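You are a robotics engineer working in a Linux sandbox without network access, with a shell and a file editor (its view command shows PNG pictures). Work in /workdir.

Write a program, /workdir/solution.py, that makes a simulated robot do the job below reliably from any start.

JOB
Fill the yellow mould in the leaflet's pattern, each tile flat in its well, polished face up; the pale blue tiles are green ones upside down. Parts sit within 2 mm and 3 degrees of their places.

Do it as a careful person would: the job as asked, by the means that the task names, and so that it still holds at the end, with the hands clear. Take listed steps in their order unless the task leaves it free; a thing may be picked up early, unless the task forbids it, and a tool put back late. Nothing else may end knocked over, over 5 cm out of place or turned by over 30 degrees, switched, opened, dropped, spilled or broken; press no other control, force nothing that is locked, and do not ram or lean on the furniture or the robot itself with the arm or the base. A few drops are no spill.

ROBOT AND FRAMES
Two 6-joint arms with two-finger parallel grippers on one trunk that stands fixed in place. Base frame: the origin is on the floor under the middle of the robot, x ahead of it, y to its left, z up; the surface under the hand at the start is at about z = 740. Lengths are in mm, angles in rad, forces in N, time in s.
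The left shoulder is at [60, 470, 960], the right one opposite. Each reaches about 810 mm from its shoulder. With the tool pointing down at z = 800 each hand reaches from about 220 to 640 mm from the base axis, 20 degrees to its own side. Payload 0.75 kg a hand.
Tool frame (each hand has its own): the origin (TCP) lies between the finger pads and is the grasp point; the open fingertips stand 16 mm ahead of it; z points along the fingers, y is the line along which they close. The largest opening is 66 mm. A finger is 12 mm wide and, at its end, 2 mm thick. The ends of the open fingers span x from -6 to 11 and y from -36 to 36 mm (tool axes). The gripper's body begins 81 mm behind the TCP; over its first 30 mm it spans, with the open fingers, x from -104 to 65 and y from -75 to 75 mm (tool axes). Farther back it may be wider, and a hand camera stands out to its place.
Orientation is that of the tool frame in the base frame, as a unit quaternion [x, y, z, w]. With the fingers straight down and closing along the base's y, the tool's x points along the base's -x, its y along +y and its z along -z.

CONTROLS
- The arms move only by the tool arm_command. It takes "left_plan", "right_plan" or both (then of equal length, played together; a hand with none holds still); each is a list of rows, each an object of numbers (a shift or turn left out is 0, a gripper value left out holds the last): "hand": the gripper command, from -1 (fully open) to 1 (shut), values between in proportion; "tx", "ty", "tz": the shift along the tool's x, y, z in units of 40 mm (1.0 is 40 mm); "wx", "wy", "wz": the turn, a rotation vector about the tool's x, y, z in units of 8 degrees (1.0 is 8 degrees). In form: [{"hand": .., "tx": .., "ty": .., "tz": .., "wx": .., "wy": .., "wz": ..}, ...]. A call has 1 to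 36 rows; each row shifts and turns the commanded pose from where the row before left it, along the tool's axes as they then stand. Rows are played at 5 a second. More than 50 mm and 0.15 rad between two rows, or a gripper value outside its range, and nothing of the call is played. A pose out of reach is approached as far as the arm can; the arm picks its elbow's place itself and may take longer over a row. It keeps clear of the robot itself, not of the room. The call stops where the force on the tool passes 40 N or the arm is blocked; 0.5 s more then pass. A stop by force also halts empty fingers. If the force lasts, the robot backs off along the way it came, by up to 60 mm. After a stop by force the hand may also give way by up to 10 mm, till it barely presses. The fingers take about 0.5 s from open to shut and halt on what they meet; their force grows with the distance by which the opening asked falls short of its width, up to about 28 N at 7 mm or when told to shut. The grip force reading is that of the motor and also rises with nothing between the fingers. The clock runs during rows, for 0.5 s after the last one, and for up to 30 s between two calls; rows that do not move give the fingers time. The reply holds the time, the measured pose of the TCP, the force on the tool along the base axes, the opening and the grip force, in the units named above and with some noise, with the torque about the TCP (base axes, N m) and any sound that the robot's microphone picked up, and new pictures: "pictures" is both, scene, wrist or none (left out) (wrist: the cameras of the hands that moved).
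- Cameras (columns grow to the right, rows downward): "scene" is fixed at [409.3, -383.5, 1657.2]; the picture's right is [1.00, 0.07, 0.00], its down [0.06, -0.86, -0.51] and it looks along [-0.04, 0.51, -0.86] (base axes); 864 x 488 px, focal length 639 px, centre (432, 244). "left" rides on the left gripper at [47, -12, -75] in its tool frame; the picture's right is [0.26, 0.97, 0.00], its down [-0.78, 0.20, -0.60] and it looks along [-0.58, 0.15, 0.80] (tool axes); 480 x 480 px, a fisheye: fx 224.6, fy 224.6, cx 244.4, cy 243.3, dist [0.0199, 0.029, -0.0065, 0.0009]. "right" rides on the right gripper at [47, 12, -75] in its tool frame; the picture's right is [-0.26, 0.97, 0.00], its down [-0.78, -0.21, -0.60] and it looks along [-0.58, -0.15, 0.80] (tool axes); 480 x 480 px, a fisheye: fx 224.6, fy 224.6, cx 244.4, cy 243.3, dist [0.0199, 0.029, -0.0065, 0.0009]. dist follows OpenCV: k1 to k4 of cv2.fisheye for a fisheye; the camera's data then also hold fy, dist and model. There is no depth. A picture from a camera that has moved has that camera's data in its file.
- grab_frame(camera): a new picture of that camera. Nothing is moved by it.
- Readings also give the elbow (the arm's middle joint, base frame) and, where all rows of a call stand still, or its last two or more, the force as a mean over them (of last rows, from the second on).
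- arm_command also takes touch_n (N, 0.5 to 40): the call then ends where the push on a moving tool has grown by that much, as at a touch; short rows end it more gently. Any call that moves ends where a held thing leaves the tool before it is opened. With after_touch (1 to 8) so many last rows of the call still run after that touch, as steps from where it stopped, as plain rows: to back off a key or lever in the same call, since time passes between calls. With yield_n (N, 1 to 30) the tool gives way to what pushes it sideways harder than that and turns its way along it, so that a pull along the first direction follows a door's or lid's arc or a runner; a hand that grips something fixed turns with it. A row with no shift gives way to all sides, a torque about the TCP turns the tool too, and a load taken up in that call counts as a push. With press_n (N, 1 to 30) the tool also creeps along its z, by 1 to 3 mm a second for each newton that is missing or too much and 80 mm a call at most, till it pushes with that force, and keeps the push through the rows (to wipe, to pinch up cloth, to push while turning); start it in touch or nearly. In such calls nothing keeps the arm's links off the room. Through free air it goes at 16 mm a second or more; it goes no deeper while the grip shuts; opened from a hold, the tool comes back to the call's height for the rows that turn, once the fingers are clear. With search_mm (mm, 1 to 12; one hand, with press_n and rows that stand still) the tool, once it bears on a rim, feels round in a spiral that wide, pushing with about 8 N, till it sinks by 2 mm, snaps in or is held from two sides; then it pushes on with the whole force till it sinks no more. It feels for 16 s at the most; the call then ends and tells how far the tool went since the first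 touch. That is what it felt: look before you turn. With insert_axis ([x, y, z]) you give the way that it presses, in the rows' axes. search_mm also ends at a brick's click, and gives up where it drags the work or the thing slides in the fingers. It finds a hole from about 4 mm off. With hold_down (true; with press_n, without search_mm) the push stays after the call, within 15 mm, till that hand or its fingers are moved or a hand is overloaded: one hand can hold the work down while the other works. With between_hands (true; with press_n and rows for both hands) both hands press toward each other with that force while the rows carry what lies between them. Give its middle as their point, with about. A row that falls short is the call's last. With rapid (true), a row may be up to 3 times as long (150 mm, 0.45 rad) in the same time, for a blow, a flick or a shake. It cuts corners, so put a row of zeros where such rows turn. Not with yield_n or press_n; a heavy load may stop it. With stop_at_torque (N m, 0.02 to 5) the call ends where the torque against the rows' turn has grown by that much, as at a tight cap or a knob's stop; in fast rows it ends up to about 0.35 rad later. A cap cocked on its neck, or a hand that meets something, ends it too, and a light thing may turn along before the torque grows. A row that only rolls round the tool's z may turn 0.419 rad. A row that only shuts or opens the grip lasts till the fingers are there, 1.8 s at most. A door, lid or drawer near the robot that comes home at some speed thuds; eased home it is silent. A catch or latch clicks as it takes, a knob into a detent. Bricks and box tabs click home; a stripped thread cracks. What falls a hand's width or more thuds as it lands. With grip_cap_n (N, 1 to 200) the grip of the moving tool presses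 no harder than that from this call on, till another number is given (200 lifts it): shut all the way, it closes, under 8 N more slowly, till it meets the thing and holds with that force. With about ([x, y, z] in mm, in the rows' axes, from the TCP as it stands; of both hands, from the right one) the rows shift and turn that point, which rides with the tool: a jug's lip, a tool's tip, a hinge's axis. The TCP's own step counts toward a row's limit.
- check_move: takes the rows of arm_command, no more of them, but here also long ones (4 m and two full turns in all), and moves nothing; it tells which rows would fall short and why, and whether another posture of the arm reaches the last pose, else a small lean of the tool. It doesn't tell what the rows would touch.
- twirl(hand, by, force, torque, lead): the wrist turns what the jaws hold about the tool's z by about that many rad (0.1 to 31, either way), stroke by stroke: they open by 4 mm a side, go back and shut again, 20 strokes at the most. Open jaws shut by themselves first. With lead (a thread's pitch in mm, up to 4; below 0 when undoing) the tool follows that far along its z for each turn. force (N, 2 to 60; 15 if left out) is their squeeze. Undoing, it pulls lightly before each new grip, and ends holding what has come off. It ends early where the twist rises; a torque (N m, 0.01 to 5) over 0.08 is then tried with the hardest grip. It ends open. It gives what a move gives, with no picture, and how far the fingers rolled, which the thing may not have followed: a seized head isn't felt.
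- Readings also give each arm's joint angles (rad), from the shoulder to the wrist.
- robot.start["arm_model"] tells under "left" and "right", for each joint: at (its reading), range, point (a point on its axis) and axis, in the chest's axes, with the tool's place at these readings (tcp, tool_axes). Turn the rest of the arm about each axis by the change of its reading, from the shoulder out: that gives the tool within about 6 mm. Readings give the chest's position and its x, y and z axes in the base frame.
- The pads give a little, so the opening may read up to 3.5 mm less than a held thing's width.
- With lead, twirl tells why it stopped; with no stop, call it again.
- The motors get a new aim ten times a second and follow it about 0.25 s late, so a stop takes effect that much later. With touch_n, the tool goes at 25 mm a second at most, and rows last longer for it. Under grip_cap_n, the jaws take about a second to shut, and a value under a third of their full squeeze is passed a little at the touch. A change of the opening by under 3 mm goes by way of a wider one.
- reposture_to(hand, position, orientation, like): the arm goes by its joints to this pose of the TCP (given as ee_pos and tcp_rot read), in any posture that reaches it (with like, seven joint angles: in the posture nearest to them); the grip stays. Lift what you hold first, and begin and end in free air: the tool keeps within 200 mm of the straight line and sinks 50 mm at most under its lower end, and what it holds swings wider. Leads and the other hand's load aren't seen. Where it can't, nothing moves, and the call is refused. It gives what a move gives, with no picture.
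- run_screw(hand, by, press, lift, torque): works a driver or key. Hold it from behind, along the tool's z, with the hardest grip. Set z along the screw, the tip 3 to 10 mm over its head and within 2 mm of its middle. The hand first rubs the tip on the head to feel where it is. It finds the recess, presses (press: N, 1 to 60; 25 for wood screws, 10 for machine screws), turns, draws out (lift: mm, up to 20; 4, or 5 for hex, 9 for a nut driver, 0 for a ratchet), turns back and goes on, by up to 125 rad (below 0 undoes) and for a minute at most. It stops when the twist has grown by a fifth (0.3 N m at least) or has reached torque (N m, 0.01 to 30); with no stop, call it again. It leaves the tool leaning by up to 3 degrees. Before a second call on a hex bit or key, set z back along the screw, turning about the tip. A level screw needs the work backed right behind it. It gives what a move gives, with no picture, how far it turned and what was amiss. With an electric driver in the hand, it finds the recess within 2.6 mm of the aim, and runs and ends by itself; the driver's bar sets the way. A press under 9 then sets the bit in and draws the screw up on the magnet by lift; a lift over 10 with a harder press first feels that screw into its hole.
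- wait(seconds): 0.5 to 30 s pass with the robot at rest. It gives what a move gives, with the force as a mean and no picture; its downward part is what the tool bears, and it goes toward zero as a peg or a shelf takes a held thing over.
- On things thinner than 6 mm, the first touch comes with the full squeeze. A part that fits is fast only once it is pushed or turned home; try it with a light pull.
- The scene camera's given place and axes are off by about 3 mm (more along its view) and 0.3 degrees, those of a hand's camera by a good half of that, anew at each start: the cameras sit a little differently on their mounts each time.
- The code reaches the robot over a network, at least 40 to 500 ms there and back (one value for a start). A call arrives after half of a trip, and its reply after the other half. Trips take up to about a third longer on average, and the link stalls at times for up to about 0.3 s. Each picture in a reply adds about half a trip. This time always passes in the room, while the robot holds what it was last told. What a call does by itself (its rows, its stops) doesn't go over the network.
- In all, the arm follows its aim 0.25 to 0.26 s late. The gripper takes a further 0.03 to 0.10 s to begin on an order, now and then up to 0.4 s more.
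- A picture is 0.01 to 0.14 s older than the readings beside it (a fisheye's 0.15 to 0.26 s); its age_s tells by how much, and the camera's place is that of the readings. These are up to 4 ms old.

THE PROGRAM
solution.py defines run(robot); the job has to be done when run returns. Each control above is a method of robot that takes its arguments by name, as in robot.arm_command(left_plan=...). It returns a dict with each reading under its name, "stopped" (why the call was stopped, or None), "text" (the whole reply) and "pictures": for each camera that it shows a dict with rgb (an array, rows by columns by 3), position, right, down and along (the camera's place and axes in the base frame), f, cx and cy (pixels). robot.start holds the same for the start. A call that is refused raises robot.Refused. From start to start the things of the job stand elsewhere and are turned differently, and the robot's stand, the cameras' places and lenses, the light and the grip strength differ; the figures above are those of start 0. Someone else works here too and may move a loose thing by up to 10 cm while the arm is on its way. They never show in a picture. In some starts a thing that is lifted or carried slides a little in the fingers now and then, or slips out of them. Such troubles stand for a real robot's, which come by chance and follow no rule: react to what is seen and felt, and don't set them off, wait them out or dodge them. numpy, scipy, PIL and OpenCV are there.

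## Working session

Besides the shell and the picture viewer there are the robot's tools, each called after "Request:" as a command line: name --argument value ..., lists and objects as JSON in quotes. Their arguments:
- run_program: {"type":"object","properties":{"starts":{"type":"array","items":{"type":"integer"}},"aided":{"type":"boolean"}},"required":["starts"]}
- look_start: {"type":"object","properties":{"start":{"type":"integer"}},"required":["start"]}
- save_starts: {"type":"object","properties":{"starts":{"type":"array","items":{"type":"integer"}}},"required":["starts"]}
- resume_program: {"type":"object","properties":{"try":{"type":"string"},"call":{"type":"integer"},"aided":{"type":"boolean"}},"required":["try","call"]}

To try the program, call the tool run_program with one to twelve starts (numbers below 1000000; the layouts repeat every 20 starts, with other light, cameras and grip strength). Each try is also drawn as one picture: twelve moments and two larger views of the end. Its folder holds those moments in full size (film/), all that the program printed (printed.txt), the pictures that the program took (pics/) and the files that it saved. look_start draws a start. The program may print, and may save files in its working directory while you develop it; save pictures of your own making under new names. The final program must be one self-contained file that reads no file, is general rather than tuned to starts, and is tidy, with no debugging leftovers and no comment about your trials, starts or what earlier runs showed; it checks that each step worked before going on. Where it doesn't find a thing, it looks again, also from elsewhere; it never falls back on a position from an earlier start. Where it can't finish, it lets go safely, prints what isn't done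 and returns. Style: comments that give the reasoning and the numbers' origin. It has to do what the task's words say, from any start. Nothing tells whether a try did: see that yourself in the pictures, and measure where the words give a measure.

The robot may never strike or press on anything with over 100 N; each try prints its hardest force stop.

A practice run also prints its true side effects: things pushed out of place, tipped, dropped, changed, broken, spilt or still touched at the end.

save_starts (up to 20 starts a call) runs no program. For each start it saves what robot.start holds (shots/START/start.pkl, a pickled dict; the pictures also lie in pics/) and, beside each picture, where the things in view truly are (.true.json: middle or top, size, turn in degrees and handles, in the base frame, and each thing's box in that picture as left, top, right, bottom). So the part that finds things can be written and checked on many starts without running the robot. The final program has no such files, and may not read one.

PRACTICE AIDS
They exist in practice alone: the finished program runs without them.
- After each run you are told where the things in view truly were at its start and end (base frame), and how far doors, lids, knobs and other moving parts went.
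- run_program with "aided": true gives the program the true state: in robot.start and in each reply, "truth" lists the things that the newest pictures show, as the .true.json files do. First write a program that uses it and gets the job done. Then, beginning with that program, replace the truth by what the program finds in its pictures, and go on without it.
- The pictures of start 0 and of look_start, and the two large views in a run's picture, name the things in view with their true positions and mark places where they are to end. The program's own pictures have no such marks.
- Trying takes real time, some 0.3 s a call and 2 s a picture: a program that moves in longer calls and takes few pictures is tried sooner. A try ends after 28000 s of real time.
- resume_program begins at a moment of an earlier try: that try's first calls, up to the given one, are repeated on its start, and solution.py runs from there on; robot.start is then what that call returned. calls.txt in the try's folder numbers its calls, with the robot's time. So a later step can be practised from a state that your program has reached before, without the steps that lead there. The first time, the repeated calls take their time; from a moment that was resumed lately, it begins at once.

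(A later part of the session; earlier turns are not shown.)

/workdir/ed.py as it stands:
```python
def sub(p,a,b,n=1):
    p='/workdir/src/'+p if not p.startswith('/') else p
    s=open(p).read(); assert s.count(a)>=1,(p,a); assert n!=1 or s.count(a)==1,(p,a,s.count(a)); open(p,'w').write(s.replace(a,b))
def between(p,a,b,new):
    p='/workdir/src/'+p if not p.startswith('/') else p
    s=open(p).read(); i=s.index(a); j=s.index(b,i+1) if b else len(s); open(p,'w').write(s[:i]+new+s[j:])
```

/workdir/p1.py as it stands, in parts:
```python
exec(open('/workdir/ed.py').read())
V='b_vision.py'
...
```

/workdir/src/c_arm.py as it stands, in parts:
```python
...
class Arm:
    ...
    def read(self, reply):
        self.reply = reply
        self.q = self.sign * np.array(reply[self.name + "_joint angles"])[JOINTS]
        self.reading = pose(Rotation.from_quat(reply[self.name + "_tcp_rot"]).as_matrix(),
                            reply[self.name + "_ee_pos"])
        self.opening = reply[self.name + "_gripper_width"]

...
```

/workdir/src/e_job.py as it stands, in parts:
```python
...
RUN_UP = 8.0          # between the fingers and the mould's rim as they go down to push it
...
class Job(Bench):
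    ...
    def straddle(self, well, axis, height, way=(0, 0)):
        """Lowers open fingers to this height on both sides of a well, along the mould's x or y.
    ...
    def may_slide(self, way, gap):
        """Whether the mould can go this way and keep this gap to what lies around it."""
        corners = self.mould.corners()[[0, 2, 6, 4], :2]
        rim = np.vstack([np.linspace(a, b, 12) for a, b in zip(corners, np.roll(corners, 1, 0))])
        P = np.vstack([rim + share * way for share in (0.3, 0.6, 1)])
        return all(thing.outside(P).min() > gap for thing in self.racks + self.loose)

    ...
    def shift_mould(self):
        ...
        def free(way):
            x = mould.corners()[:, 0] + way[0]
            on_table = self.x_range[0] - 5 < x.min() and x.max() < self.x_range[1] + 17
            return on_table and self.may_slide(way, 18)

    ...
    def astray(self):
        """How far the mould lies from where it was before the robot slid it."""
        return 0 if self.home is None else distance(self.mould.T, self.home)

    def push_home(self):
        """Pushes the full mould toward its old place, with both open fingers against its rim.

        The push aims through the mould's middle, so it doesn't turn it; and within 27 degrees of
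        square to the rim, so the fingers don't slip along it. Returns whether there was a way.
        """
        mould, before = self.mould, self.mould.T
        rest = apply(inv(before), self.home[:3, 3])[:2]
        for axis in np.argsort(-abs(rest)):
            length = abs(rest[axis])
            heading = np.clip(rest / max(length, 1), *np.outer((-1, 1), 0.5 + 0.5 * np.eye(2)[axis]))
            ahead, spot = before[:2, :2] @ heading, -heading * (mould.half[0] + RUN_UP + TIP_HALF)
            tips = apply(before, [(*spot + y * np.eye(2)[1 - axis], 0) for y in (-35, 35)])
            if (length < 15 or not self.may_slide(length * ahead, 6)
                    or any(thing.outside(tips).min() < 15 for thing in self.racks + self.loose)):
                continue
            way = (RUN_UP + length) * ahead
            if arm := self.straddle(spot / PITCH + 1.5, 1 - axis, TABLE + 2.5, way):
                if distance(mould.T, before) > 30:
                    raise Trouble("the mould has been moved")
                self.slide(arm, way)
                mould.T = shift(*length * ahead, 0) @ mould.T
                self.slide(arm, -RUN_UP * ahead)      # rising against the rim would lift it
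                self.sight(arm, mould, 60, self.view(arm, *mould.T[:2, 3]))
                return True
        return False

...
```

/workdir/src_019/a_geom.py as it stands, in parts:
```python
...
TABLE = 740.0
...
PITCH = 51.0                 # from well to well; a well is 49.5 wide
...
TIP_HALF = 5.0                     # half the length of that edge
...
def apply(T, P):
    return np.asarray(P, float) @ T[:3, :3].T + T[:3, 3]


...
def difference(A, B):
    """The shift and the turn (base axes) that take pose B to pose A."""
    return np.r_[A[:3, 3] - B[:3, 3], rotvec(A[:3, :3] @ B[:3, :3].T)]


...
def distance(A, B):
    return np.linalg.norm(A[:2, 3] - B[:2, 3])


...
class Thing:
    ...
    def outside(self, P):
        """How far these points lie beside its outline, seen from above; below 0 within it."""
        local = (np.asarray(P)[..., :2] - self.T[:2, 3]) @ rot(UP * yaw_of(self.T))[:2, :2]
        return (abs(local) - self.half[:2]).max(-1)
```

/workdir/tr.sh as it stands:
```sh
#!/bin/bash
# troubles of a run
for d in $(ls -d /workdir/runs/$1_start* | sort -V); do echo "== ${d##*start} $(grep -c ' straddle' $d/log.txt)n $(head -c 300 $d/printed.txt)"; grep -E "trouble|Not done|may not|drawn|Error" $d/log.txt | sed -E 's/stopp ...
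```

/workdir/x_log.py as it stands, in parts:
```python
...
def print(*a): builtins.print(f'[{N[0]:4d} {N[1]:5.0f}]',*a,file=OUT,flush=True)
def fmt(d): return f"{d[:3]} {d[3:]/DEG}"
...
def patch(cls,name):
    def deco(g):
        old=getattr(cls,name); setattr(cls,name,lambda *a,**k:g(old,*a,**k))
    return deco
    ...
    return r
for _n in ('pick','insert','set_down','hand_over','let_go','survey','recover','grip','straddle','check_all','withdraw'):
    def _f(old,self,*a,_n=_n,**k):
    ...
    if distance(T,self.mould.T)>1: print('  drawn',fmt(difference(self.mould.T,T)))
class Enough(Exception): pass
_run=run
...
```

View /workdir/runs/020_start3/pics/000_scene.png

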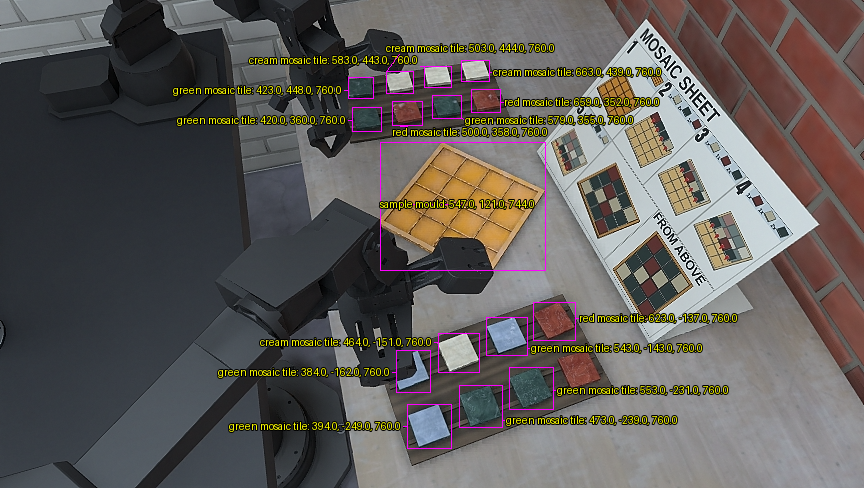

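```bash
cd /workdir && cat shots/3/pics/000_scene.true.json | head -c 2500; echo; ls runs/020_start3 runs/020_start3/pics; python3 - <<'EOF'
import cv2
a=cv2.imread('/workdir/runs/020_start3/pics/000_left.png'); b=cv2.imread('/workdir/shots/3/pics/000_scene.png')
b=cv2.resize(b[0:340,250:700],None,fx=2.5,fy=2.5,interpolation=cv2.INTER_CUBIC)
cv2.imwrite('/workdir/v/b.png',b)
EOF
```

```text
{"time_s": 0.0, "things": [{"name": "sample mould", "centre": [547.0, 121.0, 744.0], "size": [220.0, 220.0, 8.0], "yaw": 44.0, "tilt": 0, "foot_top_z": [740.0, 748.0], "box": [380, 142, 545, 270]}, {"name": "red mosaic tile", "centre": [659.0, 352.0, 760.0], "size": [48.0, 48.0, 8.0], "yaw": -92.0, "tilt": 0, "foot_top_z": [756.0, 764.0], "box": [471, 89, 500, 112]}, {"name": "green mosaic tile", "centre": [420.0, 360.0, 760.0], "size": [48.0, 48.0, 8.0], "yaw": -90.0, "tilt": 0, "foot_top_z": [756.0, 764.0], "box": [352, 107, 381, 131]}, {"name": "green mosaic tile", "centre": [543.0, -143.0, 760.0], "size": [48.0, 48.0, 8.0], "yaw": -85.0, "tilt": 180, "foot_top_z": [756.0, 764.0], "box": [486, 317, 527, 355]}, {"name": "cream mosaic tile", "centre": [583.0, 443.0, 760.0], "size": [48.0, 48.0, 8.0], "yaw": -95.0, "tilt": 0, "foot_top_z": [756.0, 764.0], "box": [424, 66, 451, 87]}, {"name": "green mosaic tile", "centre": [423.0, 448.0, 760.0], "size": [48.0, 48.0, 8.0], "yaw": -97.0, "tilt": 0, "foot_top_z": [756.0, 764.0], "box": [348, 77, 373, 98]}, {"name": "red mosaic tile", "centre": [623.0, -137.0, 760.0], "size": [48.0, 48.0, 8.0], "yaw": -80.0, "tilt": 0, "foot_top_z": [756.0, 764.0], "box": [533, 302, 575, 340]}, {"name": "cream mosaic tile", "centre": [503.0, 444.0, 760.0], "size": [48.0, 48.0, 8.0], "yaw": -91.0, "tilt": 0, "foot_top_z": [756.0, 764.0], "box": [386, 71, 413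, 93]}, {"name": "green mosaic tile", "centre": [579.0, 355.0, 760.0], "size": [48.0, 48.0, 8.0], "yaw": -91.0, "tilt": 0, "foot_top_z": [756.0, 764.0], "box": [432, 95, 461, 118]}, {"name": "green mosaic tile", "centre": [394.0, -249.0, 760.0], "size": [48.0, 48.0, 8.0], "yaw": -83.0, "tilt": 180, "foot_top_z": [756.0, 764.0], "box": [407, 404, 451, 448]}, {"name": "cream mosaic tile", "centre": [464.0, -151.0, 760.0], "size": [48.0, 48.0, 8.0], "yaw": -82.0, "tilt": 0, "foot_top_z": [756.0, 764.0], "box": [438, 333, 479, 372]}, {"name": "red mosaic tile", "centre": [500.0, 358.0, 760.0], "size": [48.0, 48.0, 8.0], "yaw": -89.0, "tilt": 0, "foot_top_z": [756.0, 764.0], "box": [392, 101, 422, 125]}, {"name": "green mosaic tile", "centre": [473.0, -239.0, 760.0], "size": [48.0, 48.0, 8.0], "yaw": -86.0, "tilt": 0, "foot_top_z": [756.0, 764.0], "box": [459, 385, 502, 427]}, {"name": "cream mosaic tile", "centre": [663.0, 439.0, 760.0], "size": [48.0, 48.0, 8.0], "yaw": -93.0, "tilt": 0, "foot_top_z": [756.0, 764.0], "box": [461, 60, 489, 81]}, {"name": "green mosaic tile", "cen
runs/020_start3:
pics

runs/020_start3/pics:
000_left.json
000_left.png
000_right.json
000_right.png
000_scene.json
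000_scene.png
```

View /workdir/v/b.png

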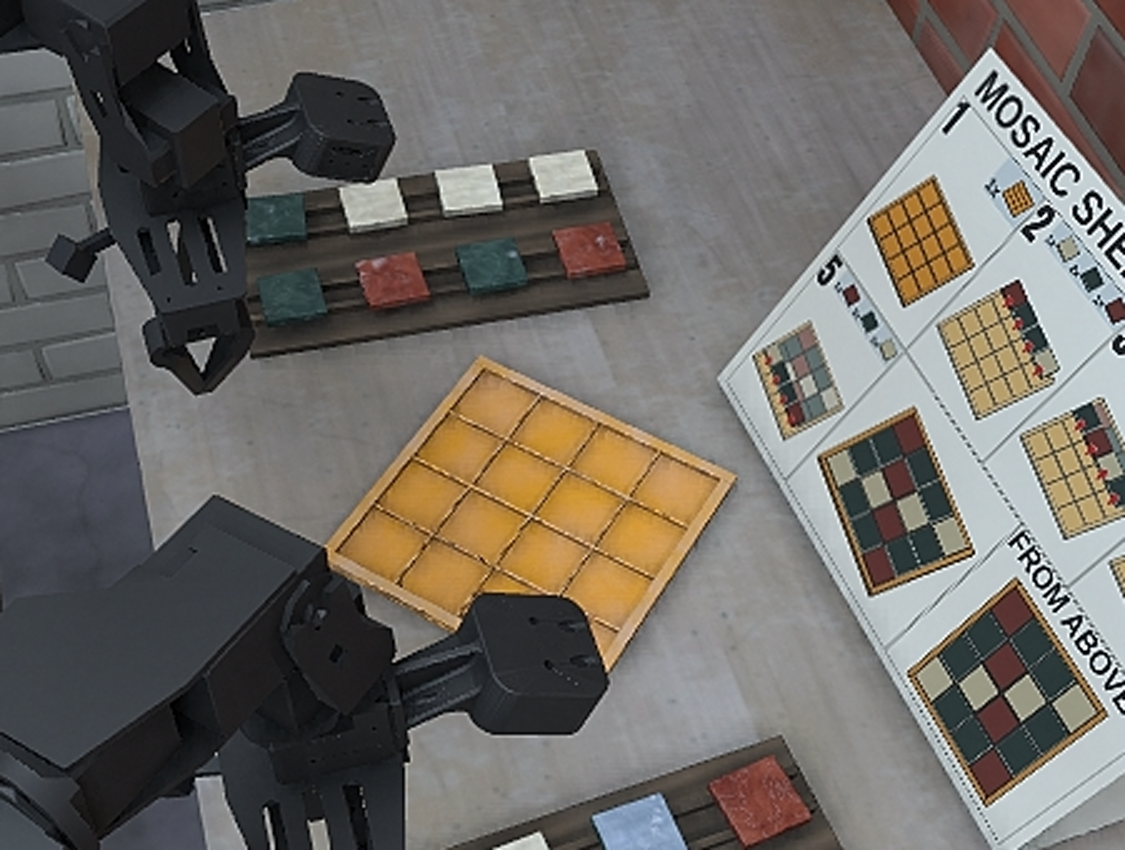

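```bash
cd /workdir && cat > /tmp/edit2.py <<'EOF'
exec(open('/workdir/ed.py').read())
between('e_job.py','''        for axis in np.argsort(-abs(rest)):''','''                if distance(mould.T, before) > 30:''','''        for axis in np.argsort(-abs(rest)):
            square, along = np.eye(2)[[axis, 1 - axis]]
            length = abs(rest[axis])
            if length < 15:
                break
            heading = np.sign(rest) * square + np.clip(rest / length, -0.5, 0.5) * along
            ahead, spot = before[:2, :2] @ heading, -heading * (mould.half[0] + RUN_UP + TIP_HALF)
            tips = apply(before, [(*spot + y * along, 0) for y in (-35, 35)])
            if (not self.may_slide(length * ahead, 6)
                    or any(thing.outside(tips).min() < 15 for thing in self.racks + self.loose)):
                continue
            way = (RUN_UP + length) * ahead
            if arm := self.straddle(spot / PITCH + 1.5, 1 - axis, TABLE + 3.2, way):
''')
sub('e_job.py','self.x_range[0] - 5 <','self.x_range[0] - 12 <')
sub('/workdir/x_log.py',"'check_all','withdraw')","'check_all','withdraw','slide')")
sub('/workdir/x_log.py',"class Enough","""@patch(Job,'push_home')
def _(old,self):
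    T=self.mould.T; a=self.astray(); r=old(self)
    print('  pushed',r,fmt(difference(self.mould.T,T)),'astray',round(a),'->',round(self.astray())); return r
class Enough""")
EOF
python3 /tmp/edit2.py && sed -n 340,378p src/e_job.py && OMP_NUM_THREADS=1 python3 t72.py | grep -v racks | cut -c1-150 && python3 build.py x_log.py e9.py; rm -f log.txt
```

```text
            self.let_go(arm, 25 * UP)
            self.sight(arm, mould, 60, self.view(arm, *mould.T[:2, 3]))

    def astray(self):
        """How far the mould lies from where it was before the robot slid it."""
        return 0 if self.home is None else distance(self.mould.T, self.home)

    def push_home(self):
        """Pushes the full mould toward its old place, with both open fingers against its rim.

        The push aims through the mould's middle, so it doesn't turn it; and within 27 degrees of
        square to the rim, so the fingers don't slip along it. Returns whether there was a way.
        """
        mould, before = self.mould, self.mould.T
        rest = apply(inv(before), self.home[:3, 3])[:2]
        for axis in np.argsort(-abs(rest)):
            square, along = np.eye(2)[[axis, 1 - axis]]
            length = abs(rest[axis])
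            if length < 15:
                break
            heading = np.sign(rest) * square + np.clip(rest / length, -0.5, 0.5) * along
            ahead, spot = before[:2, :2] @ heading, -heading * (mould.half[0] + RUN_UP + TIP_HALF)
            tips = apply(before, [(*spot + y * along, 0) for y in (-35, 35)])
            if (not self.may_slide(length * ahead, 6)
                    or any(thing.outside(tips).min() < 15 for thing in self.racks + self.loose)):
                continue
            way = (RUN_UP + length) * ahead
            if arm := self.straddle(spot / PITCH + 1.5, 1 - axis, TABLE + 3.2, way):
                if distance(mould.T, before) > 30:
                    raise Trouble("the mould has been moved")
                self.slide(arm, way)
                mould.T = shift(*length * ahead, 0) @ mould.T
                self.slide(arm, -RUN_UP * ahead)      # rising against the rim would lift it
                self.sight(arm, mould, 60, self.view(arm, *mould.T[:2, 3]))
                return True
        return False

    def free_spots(self, giver, taker):
        """Places where one arm may put a tile down for the other, or for itself; handiest first."""
   straddle ((0, 2), 1, 744.3) left (0, 0, array([411.96, 113.06, 830.9 ]), np.float64(0.931612363528358))
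      slide [-60  50]
  astray 78
   straddle (array([0.29, 3.91]), np.int64(0), 743.2, array([ 41.78, -60.64])) left (np.int64(3), 0, array([350.44, 257.98, 829.8 ]), np.float64(0.801
      slide [ 41.78 -60.64]
      slide [-5.07  7.37]
  astray 24
   straddle ((0, 2), 1, 744.3) left (0, 0, array([476.63,  88.49, 830.9 ]), np.float64(1.5091129082360601))
      slide [-60  10]
  astray 61
   straddle (array([0.29, 3.91]), np.int64(0), 743.2, array([ 59.96, -21.16])) left (np.int64(3), 0, array([359.61, 174.38, 829.8 ]), np.float64(0.080
      slide [ 59.96 -21.16]
      slide [-8.43  2.98]
  astray 12
   straddle ((0, 2), 1, 744.3) left (0, -10, array([444.64,  12.48, 832.09]), np.float64(3.032530821392335))
      slide [-120  -20]
  astray 122
   straddle (array([-0.91,  1.23]), np.int64(1), 743.2, array([127.94,  21.32])) right (np.int64(0), 0, array([283.19, -49.18, 829.8 ]), np.float64(2.
      slide [127.94  21.32]
      slide [-7.94 -1.32]
  astray 0
   straddle ((0, 2), 1, 744.3) left (0, 0, array([475.14, 139.45, 830.9 ]), np.float64(0.4280906230751116))
      slide [-50  80]
  astray 94
   straddle (array([-0.91,  2.71]), np.int64(1), 743.2, array([ 64.44, -55.16])) left (np.int64(0), 0, array([388.73, 265.63, 829.8 ]), np.float64(0.3
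      slide [ 64.44 -55.16]
      slide [-6.79  5.82]
   straddle (array([1.5 , 3.91]), np.int64(0), 743.2, array([ -9.58, -38.42])) left (np.int64(3), 0, array([576.6, 243.8, 829.8]), np.float64(1.491570
      slide [ -9.58 -38.42]
      slide [1.94 7.76]
  astray 0
   straddle ((3, 2), 1, 744.3) left (0, 0, array([416.57, 229.15, 830.9 ]), np.float64(0.45437913515474104))
      slide [40  0]
  astray 40
   straddle (array([3.91, 1.84]), np.int64(1), 743.2, array([-48.08,  -0.  ])) left (np.int64(0), 0, array([501.48, 214.54, 829.8 ]), np.float64(0.436
      slide [-48.08  -0.  ]
      slide [8.08 0.  ]
  astray 0
   straddle ((3, 2), 1, 744.3) left (0, 0, array([429.6 , 153.44, 830.9 ]), np.float64(0.4636447311088654))
      slide [40  0]
  astray 40
   straddle (array([3.91, 2.1 ]), np.int64(1), 743.2, array([-48.24,   0.  ])) left (np.int64(0), 0, array([515.97, 147.2 , 829.8 ]), np.float64(0.425
      slide [-48.24   0.  ]
      slide [ 8.24 -0.  ]
  astray 0
```

Request:
run_program --starts '[61,63,65,66,71,78,85,86]'

```text
start 61: the program ran to its end; ended at 960 s after 553 calls; force stops 1, the hardest at 40 N; side effects: none; picture: runs/021_start61/film.png
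truly, at the start (base frame, mm): sample mould middle [488.0, 98.0, 744.0], turned 98.0 degrees; red mosaic tile middle [537.0, 339.0, 760.0], turned -95.0 degrees; green mosaic tile middle [298.0, 361.0, 760.0], turned -94.0 degrees; green mosaic tile middle [506.0, -111.0, 760.0], turned -90.0 degrees; cream mosaic tile middle [466.0, 434.0, 760.0], turned -98.0 degrees; green mosaic tile middle [307.0, 449.0, 760.0], turned -101.0 degrees; red mosaic tile middle [586.0, -111.0, 760.0], turned -85.0 degrees; cream mosaic tile middle [386.0, 440.0, 760.0], turned -94.0 degrees; green mosaic tile middle [457.0, 346.0, 760.0], turned -94.0 degrees; green mosaic tile middle [348.0, -203.0, 760.0], turned -88.0 degrees; cream mosaic tile middle [426.0, -112.0, 760.0], turned -87.0 degrees; red mosaic tile middle [377.0, 354.0, 760.0], turned -92.0 degrees; green mosaic tile middle [428.0, -200.0, 760.0], turned -91.0 degrees; cream mosaic tile middle [545.0, 426.0, 760.0], turned -96.0 degrees; green mosaic tile middle [346.0, -116.0, 760.0], turned -86.0 degrees; green mosaic tile middle [508.0, -198.0, 760.0], turned -88.0 degrees
truly, at the end (base frame, mm): sample mould middle [486.0, 104.0, 744.0], turned 98.0 degrees; red mosaic tile middle [552.0, 190.0, 747.0], turned -82.0 degrees; green mosaic tile middle [451.0, 177.0, 747.0], turned -82.0 degrees; green mosaic tile middle [559.0, 140.0, 747.0], turned -172.0 degrees; cream mosaic tile middle [400.0, 170.0, 747.0], turned -172.0 degrees; green mosaic tile middle [522.0, 32.0, 747.0], turned -172.0 degrees; red mosaic tile middle [421.0, 18.0, 747.0], turned 8.0 degrees; cream mosaic tile middle [457.0, 126.0, 747.0], turned -172.0 degrees; green mosaic tile middle [566.0, 90.0, 747.0], turned -82.0 degrees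; green mosaic tile middle [501.0, 184.0, 747.0], turned -172.0 degrees; cream mosaic tile middle [573.0, 39.0, 747.0], turned 8.0 degrees; red mosaic tile middle [508.0, 133.0, 747.0], turned -82.0 degrees; green mosaic tile middle [471.0, 25.0, 747.0], turned -172.0 degrees; cream mosaic tile middle [515.0, 82.0, 747.0], turned -172.0 degrees; green mosaic tile middle [407.0, 119.0, 747.0], turned -172.0 degrees; green mosaic tile middle [414.0, 69.0, 747.0], turned 98.0 degrees

start 63: the program ran to its end; ended at 1196 s after 573 calls; force stops 0; side effects: none; picture: runs/021_start63/film.png
truly, at the start (base frame, mm): sample mould middle [547.0, 121.0, 744.0], turned 44.0 degrees; red mosaic tile middle [659.0, 352.0, 760.0], turned -92.0 degrees; green mosaic tile middle [420.0, 360.0, 760.0], turned -90.0 degrees; green mosaic tile middle [543.0, -143.0, 760.0], turned -85.0 degrees; cream mosaic tile middle [583.0, 443.0, 760.0], turned -95.0 degrees; green mosaic tile middle [423.0, 448.0, 760.0], turned -97.0 degrees; red mosaic tile middle [623.0, -137.0, 760.0], turned -80.0 degrees; cream mosaic tile middle [503.0, 444.0, 760.0], turned -91.0 degrees; green mosaic tile middle [579.0, 355.0, 760.0], turned -91.0 degrees; green mosaic tile middle [394.0, -249.0, 760.0], turned -83.0 degrees; cream mosaic tile middle [464.0, -151.0, 760.0], turned -82.0 degrees; red mosaic tile middle [500.0, 358.0, 760.0], turned -89.0 degrees; green mosaic tile middle [473.0, -239.0, 760.0], turned -86.0 degrees; cream mosaic tile middle [663.0, 439.0, 760.0], turned -93.0 degrees; green mosaic tile middle [384.0, -162.0, 760.0], turned -82.0 degrees; green mosaic tile middle [553.0, -231.0, 760.0], turned -83.0 degrees
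truly, at the end (base frame, mm): sample mould middle [542.0, 114.0, 744.0], turned 43.0 degrees; red mosaic tile middle [543.0, 150.0, 747.0], turned -137.0 degrees; green mosaic tile middle [615.0, 148.0, 747.0], turned -137.0 degrees; green mosaic tile middle [504.0, 43.0, 747.0], turned 133.0 degrees; cream mosaic tile middle [506.0, 115.0, 747.0], turned -137.0 degrees; green mosaic tile middle [471.0, 153.0, 747.0], turned -137.0 degrees; red mosaic tile middle [546.0, 222.0, 747.0], turned 43.0 degrees; cream mosaic tile middle [434.0, 118.0, 747.0], turned -137.0 degrees; green mosaic tile middle [581.0, 185.0, 747.0], turned -137.0 degrees; green mosaic tile middle [469.0, 81.0, 747.0], turned 133.0 degrees; cream mosaic tile middle [578.0, 113.0, 747.0], turned -47.0 degrees; red mosaic tile middle [541.0, 78.0, 747.0], turned -137.0 degrees; green mosaic tile middle [576.0, 41.0, 747.0], turned -46.0 degrees; cream mosaic tile middle [650.0, 111.0, 747.0], turned -137.0 degrees; green mosaic tile middle [508.0, 188.0, 747.0], turned 133.0 degrees; green mosaic tile middle [613.0, 76.0, 747.0], turned -47.0 degrees

start 65: the program ran to its end; ended at 1089 s after 595 calls; force stops 0; side effects: none; picture: runs/021_start65/film.png
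truly, at the start (base frame, mm): sample mould middle [522.0, -9.0, 744.0], turned 93.0 degrees; red mosaic tile middle [650.0, 284.0, 760.0], turned -76.0 degrees; green mosaic tile middle [417.0, 227.0, 760.0], turned -75.0 degrees; green mosaic tile middle [499.0, -193.0, 760.0], turned -88.0 degrees; cream mosaic tile middle [553.0, 351.0, 760.0], turned -79.0 degrees; green mosaic tile middle [397.0, 313.0, 760.0], turned -82.0 degrees; red mosaic tile middle [579.0, -191.0, 760.0], turned -83.0 degrees; cream mosaic tile middle [475.0, 331.0, 760.0], turned -76.0 degrees; green mosaic tile middle [573.0, 265.0, 760.0], turned -75.0 degrees; green mosaic tile middle [344.0, -290.0, 760.0], turned -86.0 degrees; cream mosaic tile middle [419.0, -197.0, 760.0], turned -85.0 degrees; red mosaic tile middle [495.0, 246.0, 760.0], turned -73.0 degrees; green mosaic tile middle [424.0, -285.0, 760.0], turned -89.0 degrees; cream mosaic tile middle [630.0, 369.0, 760.0], turned -77.0 degrees; green mosaic tile middle [339.0, -203.0, 760.0], turned -85.0 degrees; green mosaic tile middle [504.0, -280.0, 760.0], turned -86.0 degrees
truly, at the end (base frame, mm): sample mould middle [519.0, 2.0, 744.0], turned 92.0 degrees; red mosaic tile middle [544.0, 29.0, 747.0], turned -178.0 degrees; green mosaic tile middle [441.0, 25.0, 747.0], turned -87.0 degrees; green mosaic tile middle [491.0, 77.0, 747.0], turned 92.0 degrees; cream mosaic tile middle [439.0, 75.0, 747.0], turned -178.0 degrees; green mosaic tile middle [444.0, -26.0, 747.0], turned -88.0 degrees; red mosaic tile middle [495.0, -24.0, 747.0], turned 3.0 degrees; cream mosaic tile middle [546.0, -22.0, 747.0], turned 3.0 degrees; green mosaic tile middle [542.0, 79.0, 747.0], turned -178.0 degrees; green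 mosaic tile middle [595.0, 31.0, 747.0], turned -178.0 degrees; cream mosaic tile middle [599.0, -71.0, 747.0], turned 2.0 degrees; red mosaic tile middle [593.0, 82.0, 747.0], turned -87.0 degrees; green mosaic tile middle [597.0, -20.0, 747.0], turned 92.0 degrees; cream mosaic tile middle [493.0, 26.0, 747.0], turned -177.0 degrees; green mosaic tile middle [497.0, -75.0, 747.0], turned 93.0 degrees; green mosaic tile middle [548.0, -73.0, 747.0], turned 3.0 degrees

start 66: the program ran to its end; ended at 897 s after 471 calls; force stops 0; side effects: ms tile23 is still touched; picture: runs/021_start66/film.png
truly, at the start (base frame, mm): sample mould middle [540.0, 97.0, 744.0], turned -104.0 degrees; red mosaic tile middle [643.0, 339.0, 760.0], turned -97.0 degrees; green mosaic tile middle [405.0, 367.0, 760.0], turned -95.0 degrees; green mosaic tile middle [563.0, -136.0, 760.0], turned -81.0 degrees; cream mosaic tile middle [575.0, 435.0, 760.0], turned -100.0 degrees; green mosaic tile middle [417.0, 455.0, 760.0], turned -102.0 degrees; red mosaic tile middle [642.0, -125.0, 760.0], turned -76.0 degrees; cream mosaic tile middle [496.0, 444.0, 760.0], turned -96.0 degrees; green mosaic tile middle [564.0, 348.0, 760.0], turned -96.0 degrees; green mosaic tile middle [420.0, -251.0, 760.0], turned -80.0 degrees; cream mosaic tile middle [484.0, -149.0, 760.0], turned -78.0 degrees; red mosaic tile middle [484.0, 358.0, 760.0], turned -94.0 degrees; green mosaic tile middle [499.0, -236.0, 760.0], turned -82.0 degrees; cream mosaic tile middle [655.0, 425.0, 760.0], turned -98.0 degrees; green mosaic tile middle [405.0, -164.0, 760.0], turned -78.0 degrees; green mosaic tile middle [577.0, -223.0, 760.0], turned -79.0 degrees
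truly, at the end (base frame, mm): sample mould middle [488.0, 179.0, 744.0], turned -106.0 degrees; red mosaic tile middle [519.0, 197.0, 747.0], turned 165.0 degrees; green mosaic tile middle [405.0, 367.0, 760.0], turned -95.0 degrees; green mosaic tile middle [554.0, 134.0, 747.0], turned 164.0 degrees; cream mosaic tile middle [506.0, 147.0, 747.0], turned -105.0 degrees; green mosaic tile middle [533.0, 246.0, 747.0], turned -106.0 degrees; red mosaic tile middle [642.0, -125.0, 760.0], turned -76.0 degrees; cream mosaic tile middle [496.0, 444.0, 760.0], turned -96.0 degrees; green mosaic tile middle [492.0, 98.0, 747.0], turned -106.0 degrees; green mosaic tile middle [568.0, 183.0, 747.0], turned -106.0 degrees; cream mosaic tile middle [484.0, -149.0, 760.0], turned -78.0 degrees; red mosaic tile middle [582.0, 232.0, 747.0], turned -105.0 degrees; green mosaic tile middle [442.0, 113.0, 755.0], turned 73.0 degrees; cream mosaic tile middle [541.0, 85.0, 747.0], turned -106.0 degrees; green mosaic tile middle [405.0, -164.0, 760.0], turned -78.0 degrees; green mosaic tile middle [414.0, -26.0, 744.0], turned -56.0 degrees

start 71: the program ran to its end; ended at 1016 s after 573 calls; force stops 0; side effects: none; picture: runs/021_start71/film.png
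truly, at the start (base frame, mm): sample mould middle [334.0, 215.0, 744.0], turned -8.0 degrees; red mosaic tile middle [516.0, 411.0, 760.0], turned -92.0 degrees; green mosaic tile middle [276.0, 419.0, 760.0], turned -90.0 degrees; green mosaic tile middle [475.0, -1.0, 760.0], turned -96.0 degrees; cream mosaic tile middle [440.0, 501.0, 760.0], turned -95.0 degrees; green mosaic tile middle [280.0, 507.0, 760.0], turned -97.0 degrees; red mosaic tile middle [555.0, -10.0, 760.0], turned -91.0 degrees; cream mosaic tile middle [360.0, 503.0, 760.0], turned -91.0 degrees; green mosaic tile middle [436.0, 413.0, 760.0], turned -91.0 degrees; green mosaic tile middle [308.0, -75.0, 760.0], turned -94.0 degrees; cream mosaic tile middle [396.0, 7.0, 760.0], turned -93.0 degrees; red mosaic tile middle [356.0, 416.0, 760.0], turned -89.0 degrees; green mosaic tile middle [388.0, -81.0, 760.0], turned -97.0 degrees; cream mosaic tile middle [520.0, 498.0, 760.0], turned -93.0 degrees; green mosaic tile middle [316.0, 12.0, 760.0], turned -93.0 degrees; green mosaic tile middle [467.0, -88.0, 760.0], turned -94.0 degrees
truly, at the end (base frame, mm): sample mould middle [360.0, 226.0, 744.0], turned -9.0 degrees; red mosaic tile middle [448.0, 289.0, 747.0], turned -99.0 degrees; green mosaic tile middle [322.0, 154.0, 747.0], turned -100.0 degrees; green mosaic tile middle [398.0, 297.0, 747.0], turned -99.0 degrees; cream mosaic tile middle [297.0, 314.0, 747.0], turned -99.0 degrees; green mosaic tile middle [432.0, 188.0, 747.0], turned -99.0 degrees; red mosaic tile middle [390.0, 247.0, 747.0], turned 81.0 degrees; cream mosaic tile middle [381.0, 197.0, 747.0], turned -99.0 degrees; green mosaic tile middle [280.0, 213.0, 747.0], turned -99.0 degrees; green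 mosaic tile middle [440.0, 239.0, 747.0], turned -99.0 degrees; cream mosaic tile middle [339.0, 255.0, 747.0], turned -99.0 degrees; red mosaic tile middle [331.0, 205.0, 747.0], turned -99.0 degrees; green mosaic tile middle [289.0, 263.0, 747.0], turned 170.0 degrees; cream mosaic tile middle [423.0, 138.0, 747.0], turned -99.0 degrees; green mosaic tile middle [373.0, 146.0, 747.0], turned -99.0 degrees; green mosaic tile middle [348.0, 305.0, 747.0], turned 81.0 degrees

start 78: the program ran to its end; ended at 880 s after 491 calls; force stops 0; side effects: none; picture: runs/021_start78/film.png
truly, at the start (base frame, mm): sample mould middle [346.0, 148.0, 744.0], turned -104.0 degrees; red mosaic tile middle [477.0, 395.0, 760.0], turned -95.0 degrees; green mosaic tile middle [238.0, 416.0, 760.0], turned -94.0 degrees; green mosaic tile middle [392.0, -87.0, 760.0], turned -87.0 degrees; cream mosaic tile middle [406.0, 489.0, 760.0], turned -98.0 degrees; green mosaic tile middle [247.0, 504.0, 760.0], turned -100.0 degrees; red mosaic tile middle [472.0, -83.0, 760.0], turned -82.0 degrees; cream mosaic tile middle [327.0, 495.0, 760.0], turned -94.0 degrees; green mosaic tile middle [398.0, 402.0, 760.0], turned -94.0 degrees; green mosaic tile middle [239.0, -188.0, 760.0], turned -85.0 degrees; cream mosaic tile middle [313.0, -92.0, 760.0], turned -84.0 degrees; red mosaic tile middle [318.0, 409.0, 760.0], turned -92.0 degrees; green mosaic tile middle [319.0, -180.0, 760.0], turned -88.0 degrees; green mosaic tile middle [233.0, -100.0, 760.0], turned -83.0 degrees; green mosaic tile middle [399.0, -174.0, 760.0], turned -85.0 degrees; red mosaic tile middle [479.0, -168.0, 760.0], turned -88.0 degrees
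truly, at the end (base frame, mm): sample mould middle [348.0, 159.0, 744.0], turned -105.0 degrees; red mosaic tile middle [379.0, 176.0, 747.0], turned -105.0 degrees; green mosaic tile middle [304.0, 91.0, 747.0], turned -104.0 degrees; green mosaic tile middle [268.0, 154.0, 747.0], turned -105.0 degrees; cream mosaic tile middle [294.0, 252.0, 747.0], turned -105.0 degrees; green mosaic tile middle [343.0, 239.0, 747.0], turned -105.0 degrees; red mosaic tile middle [255.0, 104.0, 747.0], turned -14.0 degrees; cream mosaic tile middle [330.0, 190.0, 747.0], turned -105.0 degrees; green mosaic tile middle [281.0, 203.0, 747.0], turned -105.0 degrees; green mosaic tile middle [428.0, 164.0, 747.0], turned 165.0 degrees; cream mosaic tile middle [403.0, 65.0, 747.0], turned -15.0 degrees; red mosaic tile middle [441.0, 213.0, 747.0], turned -105.0 degrees; green mosaic tile middle [354.0, 78.0, 747.0], turned 75.0 degrees; cream mosaic tile middle [366.0, 127.0, 747.0], turned -105.0 degrees; green mosaic tile middle [415.0, 114.0, 747.0], turned 165.0 degrees; green mosaic tile middle [392.0, 226.0, 747.0], turned 75.0 degrees

start 85: the program ran to its end; ended at 956 s after 524 calls; force stops 0; side effects: none; picture: runs/021_start85/film.png
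truly, at the start (base frame, mm): sample mould middle [522.0, -9.0, 744.0], turned 93.0 degrees; red mosaic tile middle [650.0, 284.0, 760.0], turned -76.0 degrees; green mosaic tile middle [417.0, 227.0, 760.0], turned -75.0 degrees; green mosaic tile middle [499.0, -193.0, 760.0], turned -88.0 degrees; cream mosaic tile middle [553.0, 351.0, 760.0], turned -79.0 degrees; green mosaic tile middle [397.0, 313.0, 760.0], turned -82.0 degrees; red mosaic tile middle [579.0, -191.0, 760.0], turned -83.0 degrees; cream mosaic tile middle [475.0, 331.0, 760.0], turned -76.0 degrees; green mosaic tile middle [573.0, 265.0, 760.0], turned -75.0 degrees; green mosaic tile middle [344.0, -290.0, 760.0], turned -86.0 degrees; cream mosaic tile middle [419.0, -197.0, 760.0], turned -85.0 degrees; red mosaic tile middle [495.0, 246.0, 760.0], turned -73.0 degrees; green mosaic tile middle [424.0, -285.0, 760.0], turned -89.0 degrees; cream mosaic tile middle [630.0, 369.0, 760.0], turned -77.0 degrees; green mosaic tile middle [339.0, -203.0, 760.0], turned -85.0 degrees; green mosaic tile middle [504.0, -280.0, 760.0], turned -86.0 degrees
truly, at the end (base frame, mm): sample mould middle [520.0, -5.0, 744.0], turned 92.0 degrees; red mosaic tile middle [593.0, 75.0, 747.0], turned 2.0 degrees; green mosaic tile middle [598.0, -27.0, 747.0], turned 92.0 degrees; green mosaic tile middle [596.0, 24.0, 747.0], turned 92.0 degrees; cream mosaic tile middle [493.0, 20.0, 747.0], turned -178.0 degrees; green mosaic tile middle [442.0, 18.0, 747.0], turned -178.0 degrees; red mosaic tile middle [496.0, -31.0, 747.0], turned 2.0 degrees; cream mosaic tile middle [547.0, -29.0, 747.0], turned -177.0 degrees; green mosaic tile middle [542.0, 73.0, 747.0], turned -178.0 degrees; green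 mosaic tile middle [491.0, 71.0, 747.0], turned 92.0 degrees; cream mosaic tile middle [600.0, -78.0, 747.0], turned -178.0 degrees; red mosaic tile middle [544.0, 22.0, 747.0], turned -87.0 degrees; green mosaic tile middle [549.0, -80.0, 747.0], turned 2.0 degrees; cream mosaic tile middle [440.0, 69.0, 747.0], turned -178.0 degrees; green mosaic tile middle [498.0, -82.0, 747.0], turned 92.0 degrees; green mosaic tile middle [445.0, -33.0, 747.0], turned 3.0 degrees

start 86: the program ran to its end; ended at 1118 s after 677 calls; force stops 0; side effects: none; picture: runs/021_start86/film.png
truly, at the start (base frame, mm): sample mould middle [540.0, 97.0, 744.0], turned -104.0 degrees; red mosaic tile middle [643.0, 338.0, 760.0], turned -97.0 degrees; green mosaic tile middle [405.0, 367.0, 760.0], turned -95.0 degrees; green mosaic tile middle [563.0, -136.0, 760.0], turned -81.0 degrees; cream mosaic tile middle [575.0, 435.0, 760.0], turned -100.0 degrees; green mosaic tile middle [417.0, 455.0, 760.0], turned -102.0 degrees; red mosaic tile middle [642.0, -125.0, 760.0], turned -76.0 degrees; cream mosaic tile middle [496.0, 444.0, 760.0], turned -96.0 degrees; green mosaic tile middle [564.0, 348.0, 760.0], turned -96.0 degrees; green mosaic tile middle [420.0, -251.0, 760.0], turned -80.0 degrees; cream mosaic tile middle [484.0, -149.0, 760.0], turned -78.0 degrees; red mosaic tile middle [484.0, 358.0, 760.0], turned -94.0 degrees; green mosaic tile middle [499.0, -236.0, 760.0], turned -82.0 degrees; cream mosaic tile middle [655.0, 425.0, 760.0], turned -98.0 degrees; green mosaic tile middle [405.0, -164.0, 760.0], turned -78.0 degrees; green mosaic tile middle [577.0, -223.0, 760.0], turned -79.0 degrees
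truly, at the end (base frame, mm): sample mould middle [546.0, 101.0, 744.0], turned -100.0 degrees; red mosaic tile middle [634.0, 163.0, 747.0], turned -100.0 degrees; green mosaic tile middle [506.0, 30.0, 747.0], turned -100.0 degrees; green mosaic tile middle [465.0, 90.0, 747.0], turned -10.0 degrees; cream mosaic tile middle [525.0, 131.0, 747.0], turned -100.0 degrees; green mosaic tile middle [534.0, 181.0, 747.0], turned -100.0 degrees; red mosaic tile middle [516.0, 80.0, 747.0], turned -10.0 degrees; cream mosaic tile middle [484.0, 190.0, 747.0], turned -100.0 degrees; green mosaic tile middle [625.0, 112.0, 747.0], turned -100.0 degrees; green mosaic tile middle [475.0, 140.0, 747.0], turned 170.0 degrees; cream mosaic tile middle [566.0, 71.0, 747.0], turned -10.0 degrees; red mosaic tile middle [575.0, 121.0, 747.0], turned -100.0 degrees; green mosaic tile middle [616.0, 62.0, 747.0], turned -10.0 degrees; cream mosaic tile middle [607.0, 12.0, 747.0], turned -100.0 degrees; green mosaic tile middle [584.0, 172.0, 747.0], turned 170.0 degrees; green mosaic tile middle [557.0, 21.0, 747.0], turned -10.0 degrees
```

```bash
cd /workdir; cat runs/021_start66/printed.txt; ./tr.sh 021; grep -H pushed runs/021*/log.txt
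```

```text
== 61 5n 
[ 30 53] drawn [-58.3 50.2 0.0] [0.0 0.0 0.4]
[ 38 73] the tile has slid up between the fingers
[ 292 521] (right hand): the force on the tool passed its limit at 40 N 
== 63 2n 
[ 31 65] drawn [-59.4 21.5 0.0] [0.0 0.0 0.2]
== 65 2n 
[ 34 61] drawn [-124.1 2.6 0.0] [ 0.0 0.0 -0.1]
[ 292 544] (left hand): the held thing left the tool
[ 475 893] (left hand): the held thing left the tool
== 66 1n 
[ 29 51] drawn [-50.6 68.9 0.0] [ 0.0 0.0 -0.3]
[ 62 116] (right hand): the held thing left the tool
[ 137 260] (left hand): the held thing left the tool
[ 192 351] (left hand): the held thing left the tool
[ 214 396] (left hand): the held thing left the tool
[ 230 437] something is in the hand's way
[ 247 476] something is in the hand's way
[ 263 515] something is in the hand's way
[ 279 553] something is in the hand's way
[ 355 678] out of reach
[ 396 764] (left hand): the held thing left the tool
[ 457 874] the mould isn't seen
[ 471 897] the mould isn't seen
== 71 1n 
[ 28 50] drawn [40.0 0.6 0.0] [0.0 0.0 0.6]
[ 241 441] the tile has slid up between the fingers
[ 287 530] out of reach
== 78 2n 
[ 27 45] drawn [38.8 -0.6 0.0] [0.0 0.0 0.2]
== 85 4n 
[ 35 57] drawn [-112.3 29.5 0.0] [ 0.0 0.0 -0.5]
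[ 206 376] (left hand): the held thing left the tool
[ 272 500] (right hand): the held thing left the tool
== 86 7n 
[ 57 102] drawn [-60.3 69.8 0.0] [ 0.0 0.0 -0.1]
[ 380 641] (left hand): the held thing left the tool
runs/021_start61/log.txt:[ 537   929]   pushed True [ 67.6 -21.6   0.0] [ 0.0  0.0 -0.4] astray 92 -> 35
runs/021_start61/log.txt:[ 549   950]   pushed True [  5.9 -31.1   0.0] [0.0 0.0 0.6] astray 35 -> 3
runs/021_start63/log.txt:[ 569  1184]   pushed True [ 85.9 -35.4   0.0] [ 0.0  0.0 -0.2] astray 95 -> 7
runs/021_start65/log.txt:[ 591  1081]   pushed True [133.9  -3.5   0.0] [ 0.0  0.0 -0.0] astray 134 -> 9
runs/021_start78/log.txt:[ 487   871]   pushed True [-29.1  -4.5   0.0] [ 0.0  0.0 -0.2] astray 35 -> 11
runs/021_start85/log.txt:[ 520   948]   pushed True [121.8 -32.0   0.0] [ 0.0  0.0 -0.0] astray 126 -> 2
runs/021_start86/log.txt:[ 657  1086]   pushed True [ 78.4 -58.5   0.0] [0.0 0.0 0.9] astray 113 -> 33
runs/021_start86/log.txt:[ 673  1109]   pushed True [ -8.2 -30.2   0.0] [0.0 0.0 1.1] astray 33 -> 3
```

View /workdir/runs/021_start66/film.png

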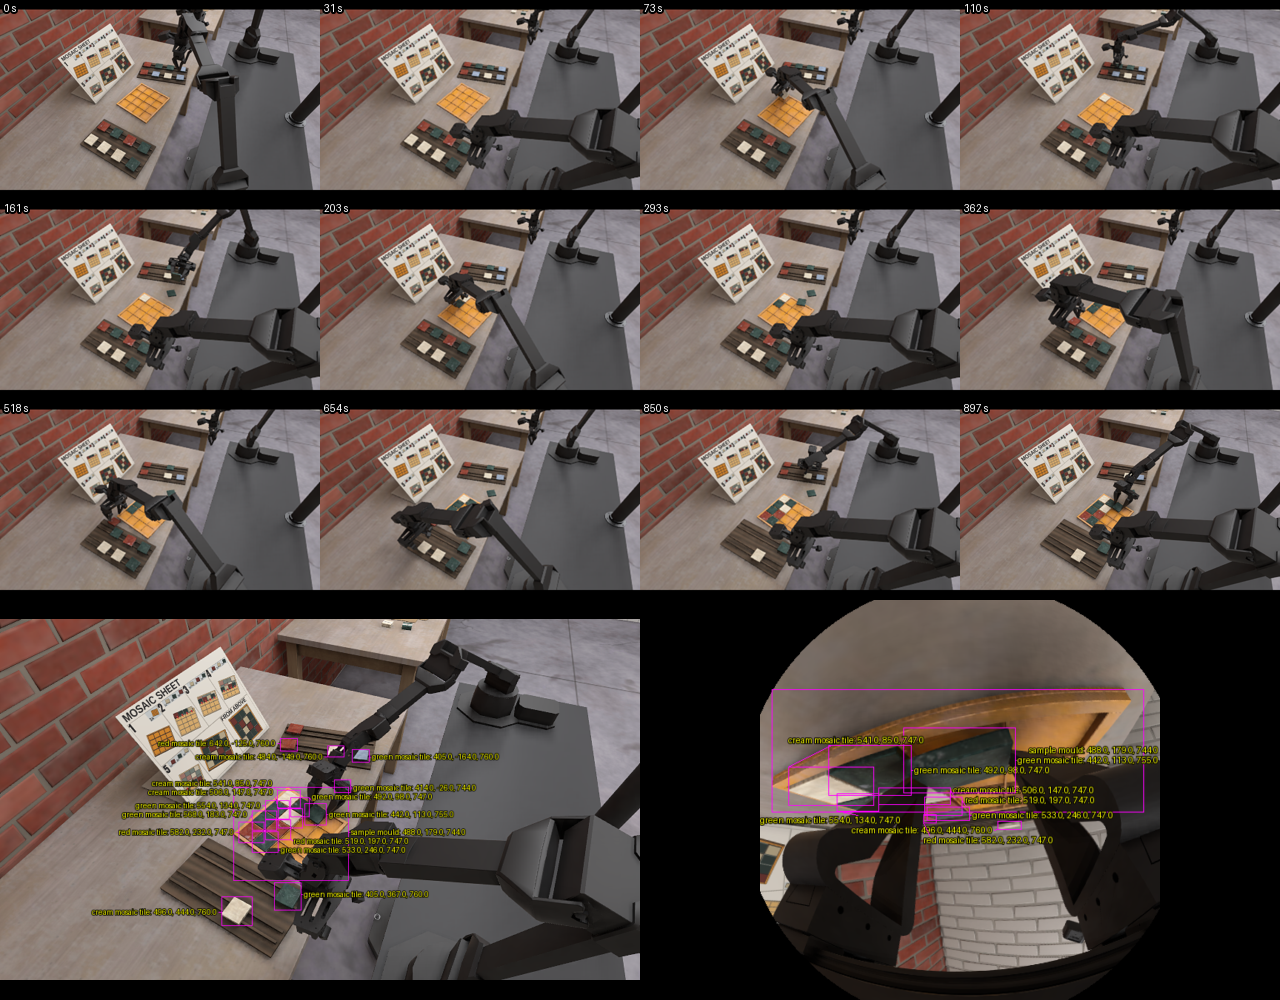

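```bash
cd /workdir && cat sm.py | head -30; cat lg.sh; python3 sm.py 021_start66/ 180 480 | cut -c1-260
```

```text
import sys,re,glob
# compact summary: one line per tile, with everything unusual
d=sorted(glob.glob('/workdir/runs/'+sys.argv[1]+'*') if sys.argv[1][-1]!='/' else ['/workdir/runs/'+sys.argv[1]])[0]; a=int(sys.argv[2]) if len(sys.argv)>2 else 0; b=int(sys.argv[3]) if len(sys.argv)>3 else 1e9
out=''
for l in open(d+'/log.txt'):
    m=re.match(r'\[ *(\d+) +(\d+)\] *(.*)',l)
    if not m: out+='\n'+l.strip()[:150]; continue
    n,t,s=int(m[1]),m[2],re.sub(r' +',' ',m[3]).replace('[ ','[')
    if not a<=n<=b: continue
    if re.match(r'\(\d',s): out+=f'\n{n} {t}s {s.replace(" False","").replace(" True"," RELAY")}:'
    elif s.startswith('gripped'): out+=' g'+s.split()[-1]
    elif s.startswith('state'):
        v=re.findall(r'-?\d+\.\d',s); out+=f' <{v[0]},{v[1]},{v[2]}|{v[5]}>' if abs(float(v[2]))<10 else ' .'
    elif s.startswith('match'):
        v=re.findall(r'-?\d+\.\d+',s)
        if ' well ' in s: out+=f' W{v[0]}[{",".join(v[1:6])}]'
        elif ' held ' in s: out+=f' H{n}:{v[0]}[{",".join(v[1:7])}]'
        elif float(v[0])<0.7 or max(abs(float(x)) for x in v[1:4])>7: out+=f' !{n}{s[5:].split("]")[0]}]'
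    elif s.startswith(('step','scan','fetch','pick','grip','insert','let_go')): pass
    elif s.startswith('misfit'): out+=' M'+s[7:].replace(' ',',')
    elif s.startswith('loose'): out+=' '+s.split(' [')[0]
    else: out+=f' #{n} {s[:70]}'
print(out)
#!/bin/bash
# lg.sh run from to : compact log
awk -v a=${2:-0} -v b=${3:-99999} '{n=substr($0,2,4)+0; if (substr($0,1,1)!="[" || (n>=a && n<=b)) print}' runs/$1/log.txt | sed -E 's/ +/ /g; s/\[ /[/g; s/ F \[.*//; s/-0\.0/0/g; s/ 0\.0/ 0/g' | cut -c1-${4:-170}
 g4.7 #192 STOPPED stopped in row 7 (left hand): the held thing left the tool; th #192 restart [70.0 111.0 -29.9 115.3 56.4 143.8] #192 trouble: stopped in row 7 (left hand): the held thing left the tool; t #192 recover #195 survey loose 13
202 370s (3, 3) red red left 15: g5.4 #214 STOPPED stopped in row 3 (left hand): the held thing left the tool; th #214 restart [-0.6 3.1 -25.9 -0.6 0.7 0.7] #214 trouble: stopped in row 3 (left hand): the held thing left the tool; t #214 recover #217 survey lo
224 417s (3, 3) red red left -5: #230 trouble: something is in the hand's way #230 recover #233 survey loose 13
240 456s (3, 3) red red left -5: #247 trouble: something is in the hand's way #247 recover #250 survey loose 13
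257 495s (3, 3) red red left -5: #263 trouble: something is in the hand's way #263 recover #266 survey loose 13
273 534s (3, 3) red red left -5: #279 trouble: something is in the hand's way #279 recover #282 survey loose 13
289 572s (3, 3) red red left 0: g5.0 . <-1.4,-2.7,4.3|-0.1> <0.1,-0.0,-4.1|-0.3> M[0,0],1.11
309 606s (2, 0) green green left 0: g3.0 H318:1.00[1.1,-0.1,1.9,0.3,0.1,0.1] . <-3.6,-1.2,4.4|-0.0> H328:0.83[-0.7,-0.1,0.7,-0.1,0.2,-0.2] <0.6,-0.0,-3.4|0.2> M[0,0],1.11
332 644s (2, 1) cream cream left 0: g5.0 . <-2.6,-2.4,3.6|0.1> H351:1.00[-0.6,0.1,0.5,-0.5,-0.4,-0.0] <0.2,0.1,-4.5|-0.0> M[0,0],1.11
355 678s (2, 2) red red left 10: #355 trouble: out of reach #355 recover #358 survey loose 10
365 702s (2, 2) red red left 10: !368 red 30 0.68 [-0.3 2.0 -1.9] g5.5 . <-2.9,-2.2,5.3|-0.1> H384:0.79[0.4,0.1,-0.5,0.1,-0.7,0.2] <-0.4,0.3,-5.1|0.3> M[0,0],1.11
388 742s (2, 3) green green left 0: g4.9 #396 STOPPED stopped in row 8 (left hand): the held thing left the tool; th #396 restart [-89.6 164.7 -23.3 98.9 31.6 73.4] #396 trouble: stopped in row 8 (left hand): the held thing left the tool; t #396 recover #399 s
406 783s (2, 3) green green left 0: g4.1 . <-3.3,-1.6,3.8|-0.1> <0.1,0.1,-4.2|-0.0> M[0,0],1.11
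436 832s (1, 0) green green right -45: !439 green 30 0.57 [-7.9 -3.4 -5.0] !442 green 0 0.44 [0.0 0.0 0.0] !442 green 10 0.44 [0.0 0.0 0.0] !442 green 4 0.44 [1.1 -0.1 0.5] g6.9 H446:0.55[0.0,-0.4,0.2,1.1,-0.4,0.2] H447:0.54[0.0,-0.0,-0.0,0.1,-0.0,0.1] !447 mo
```

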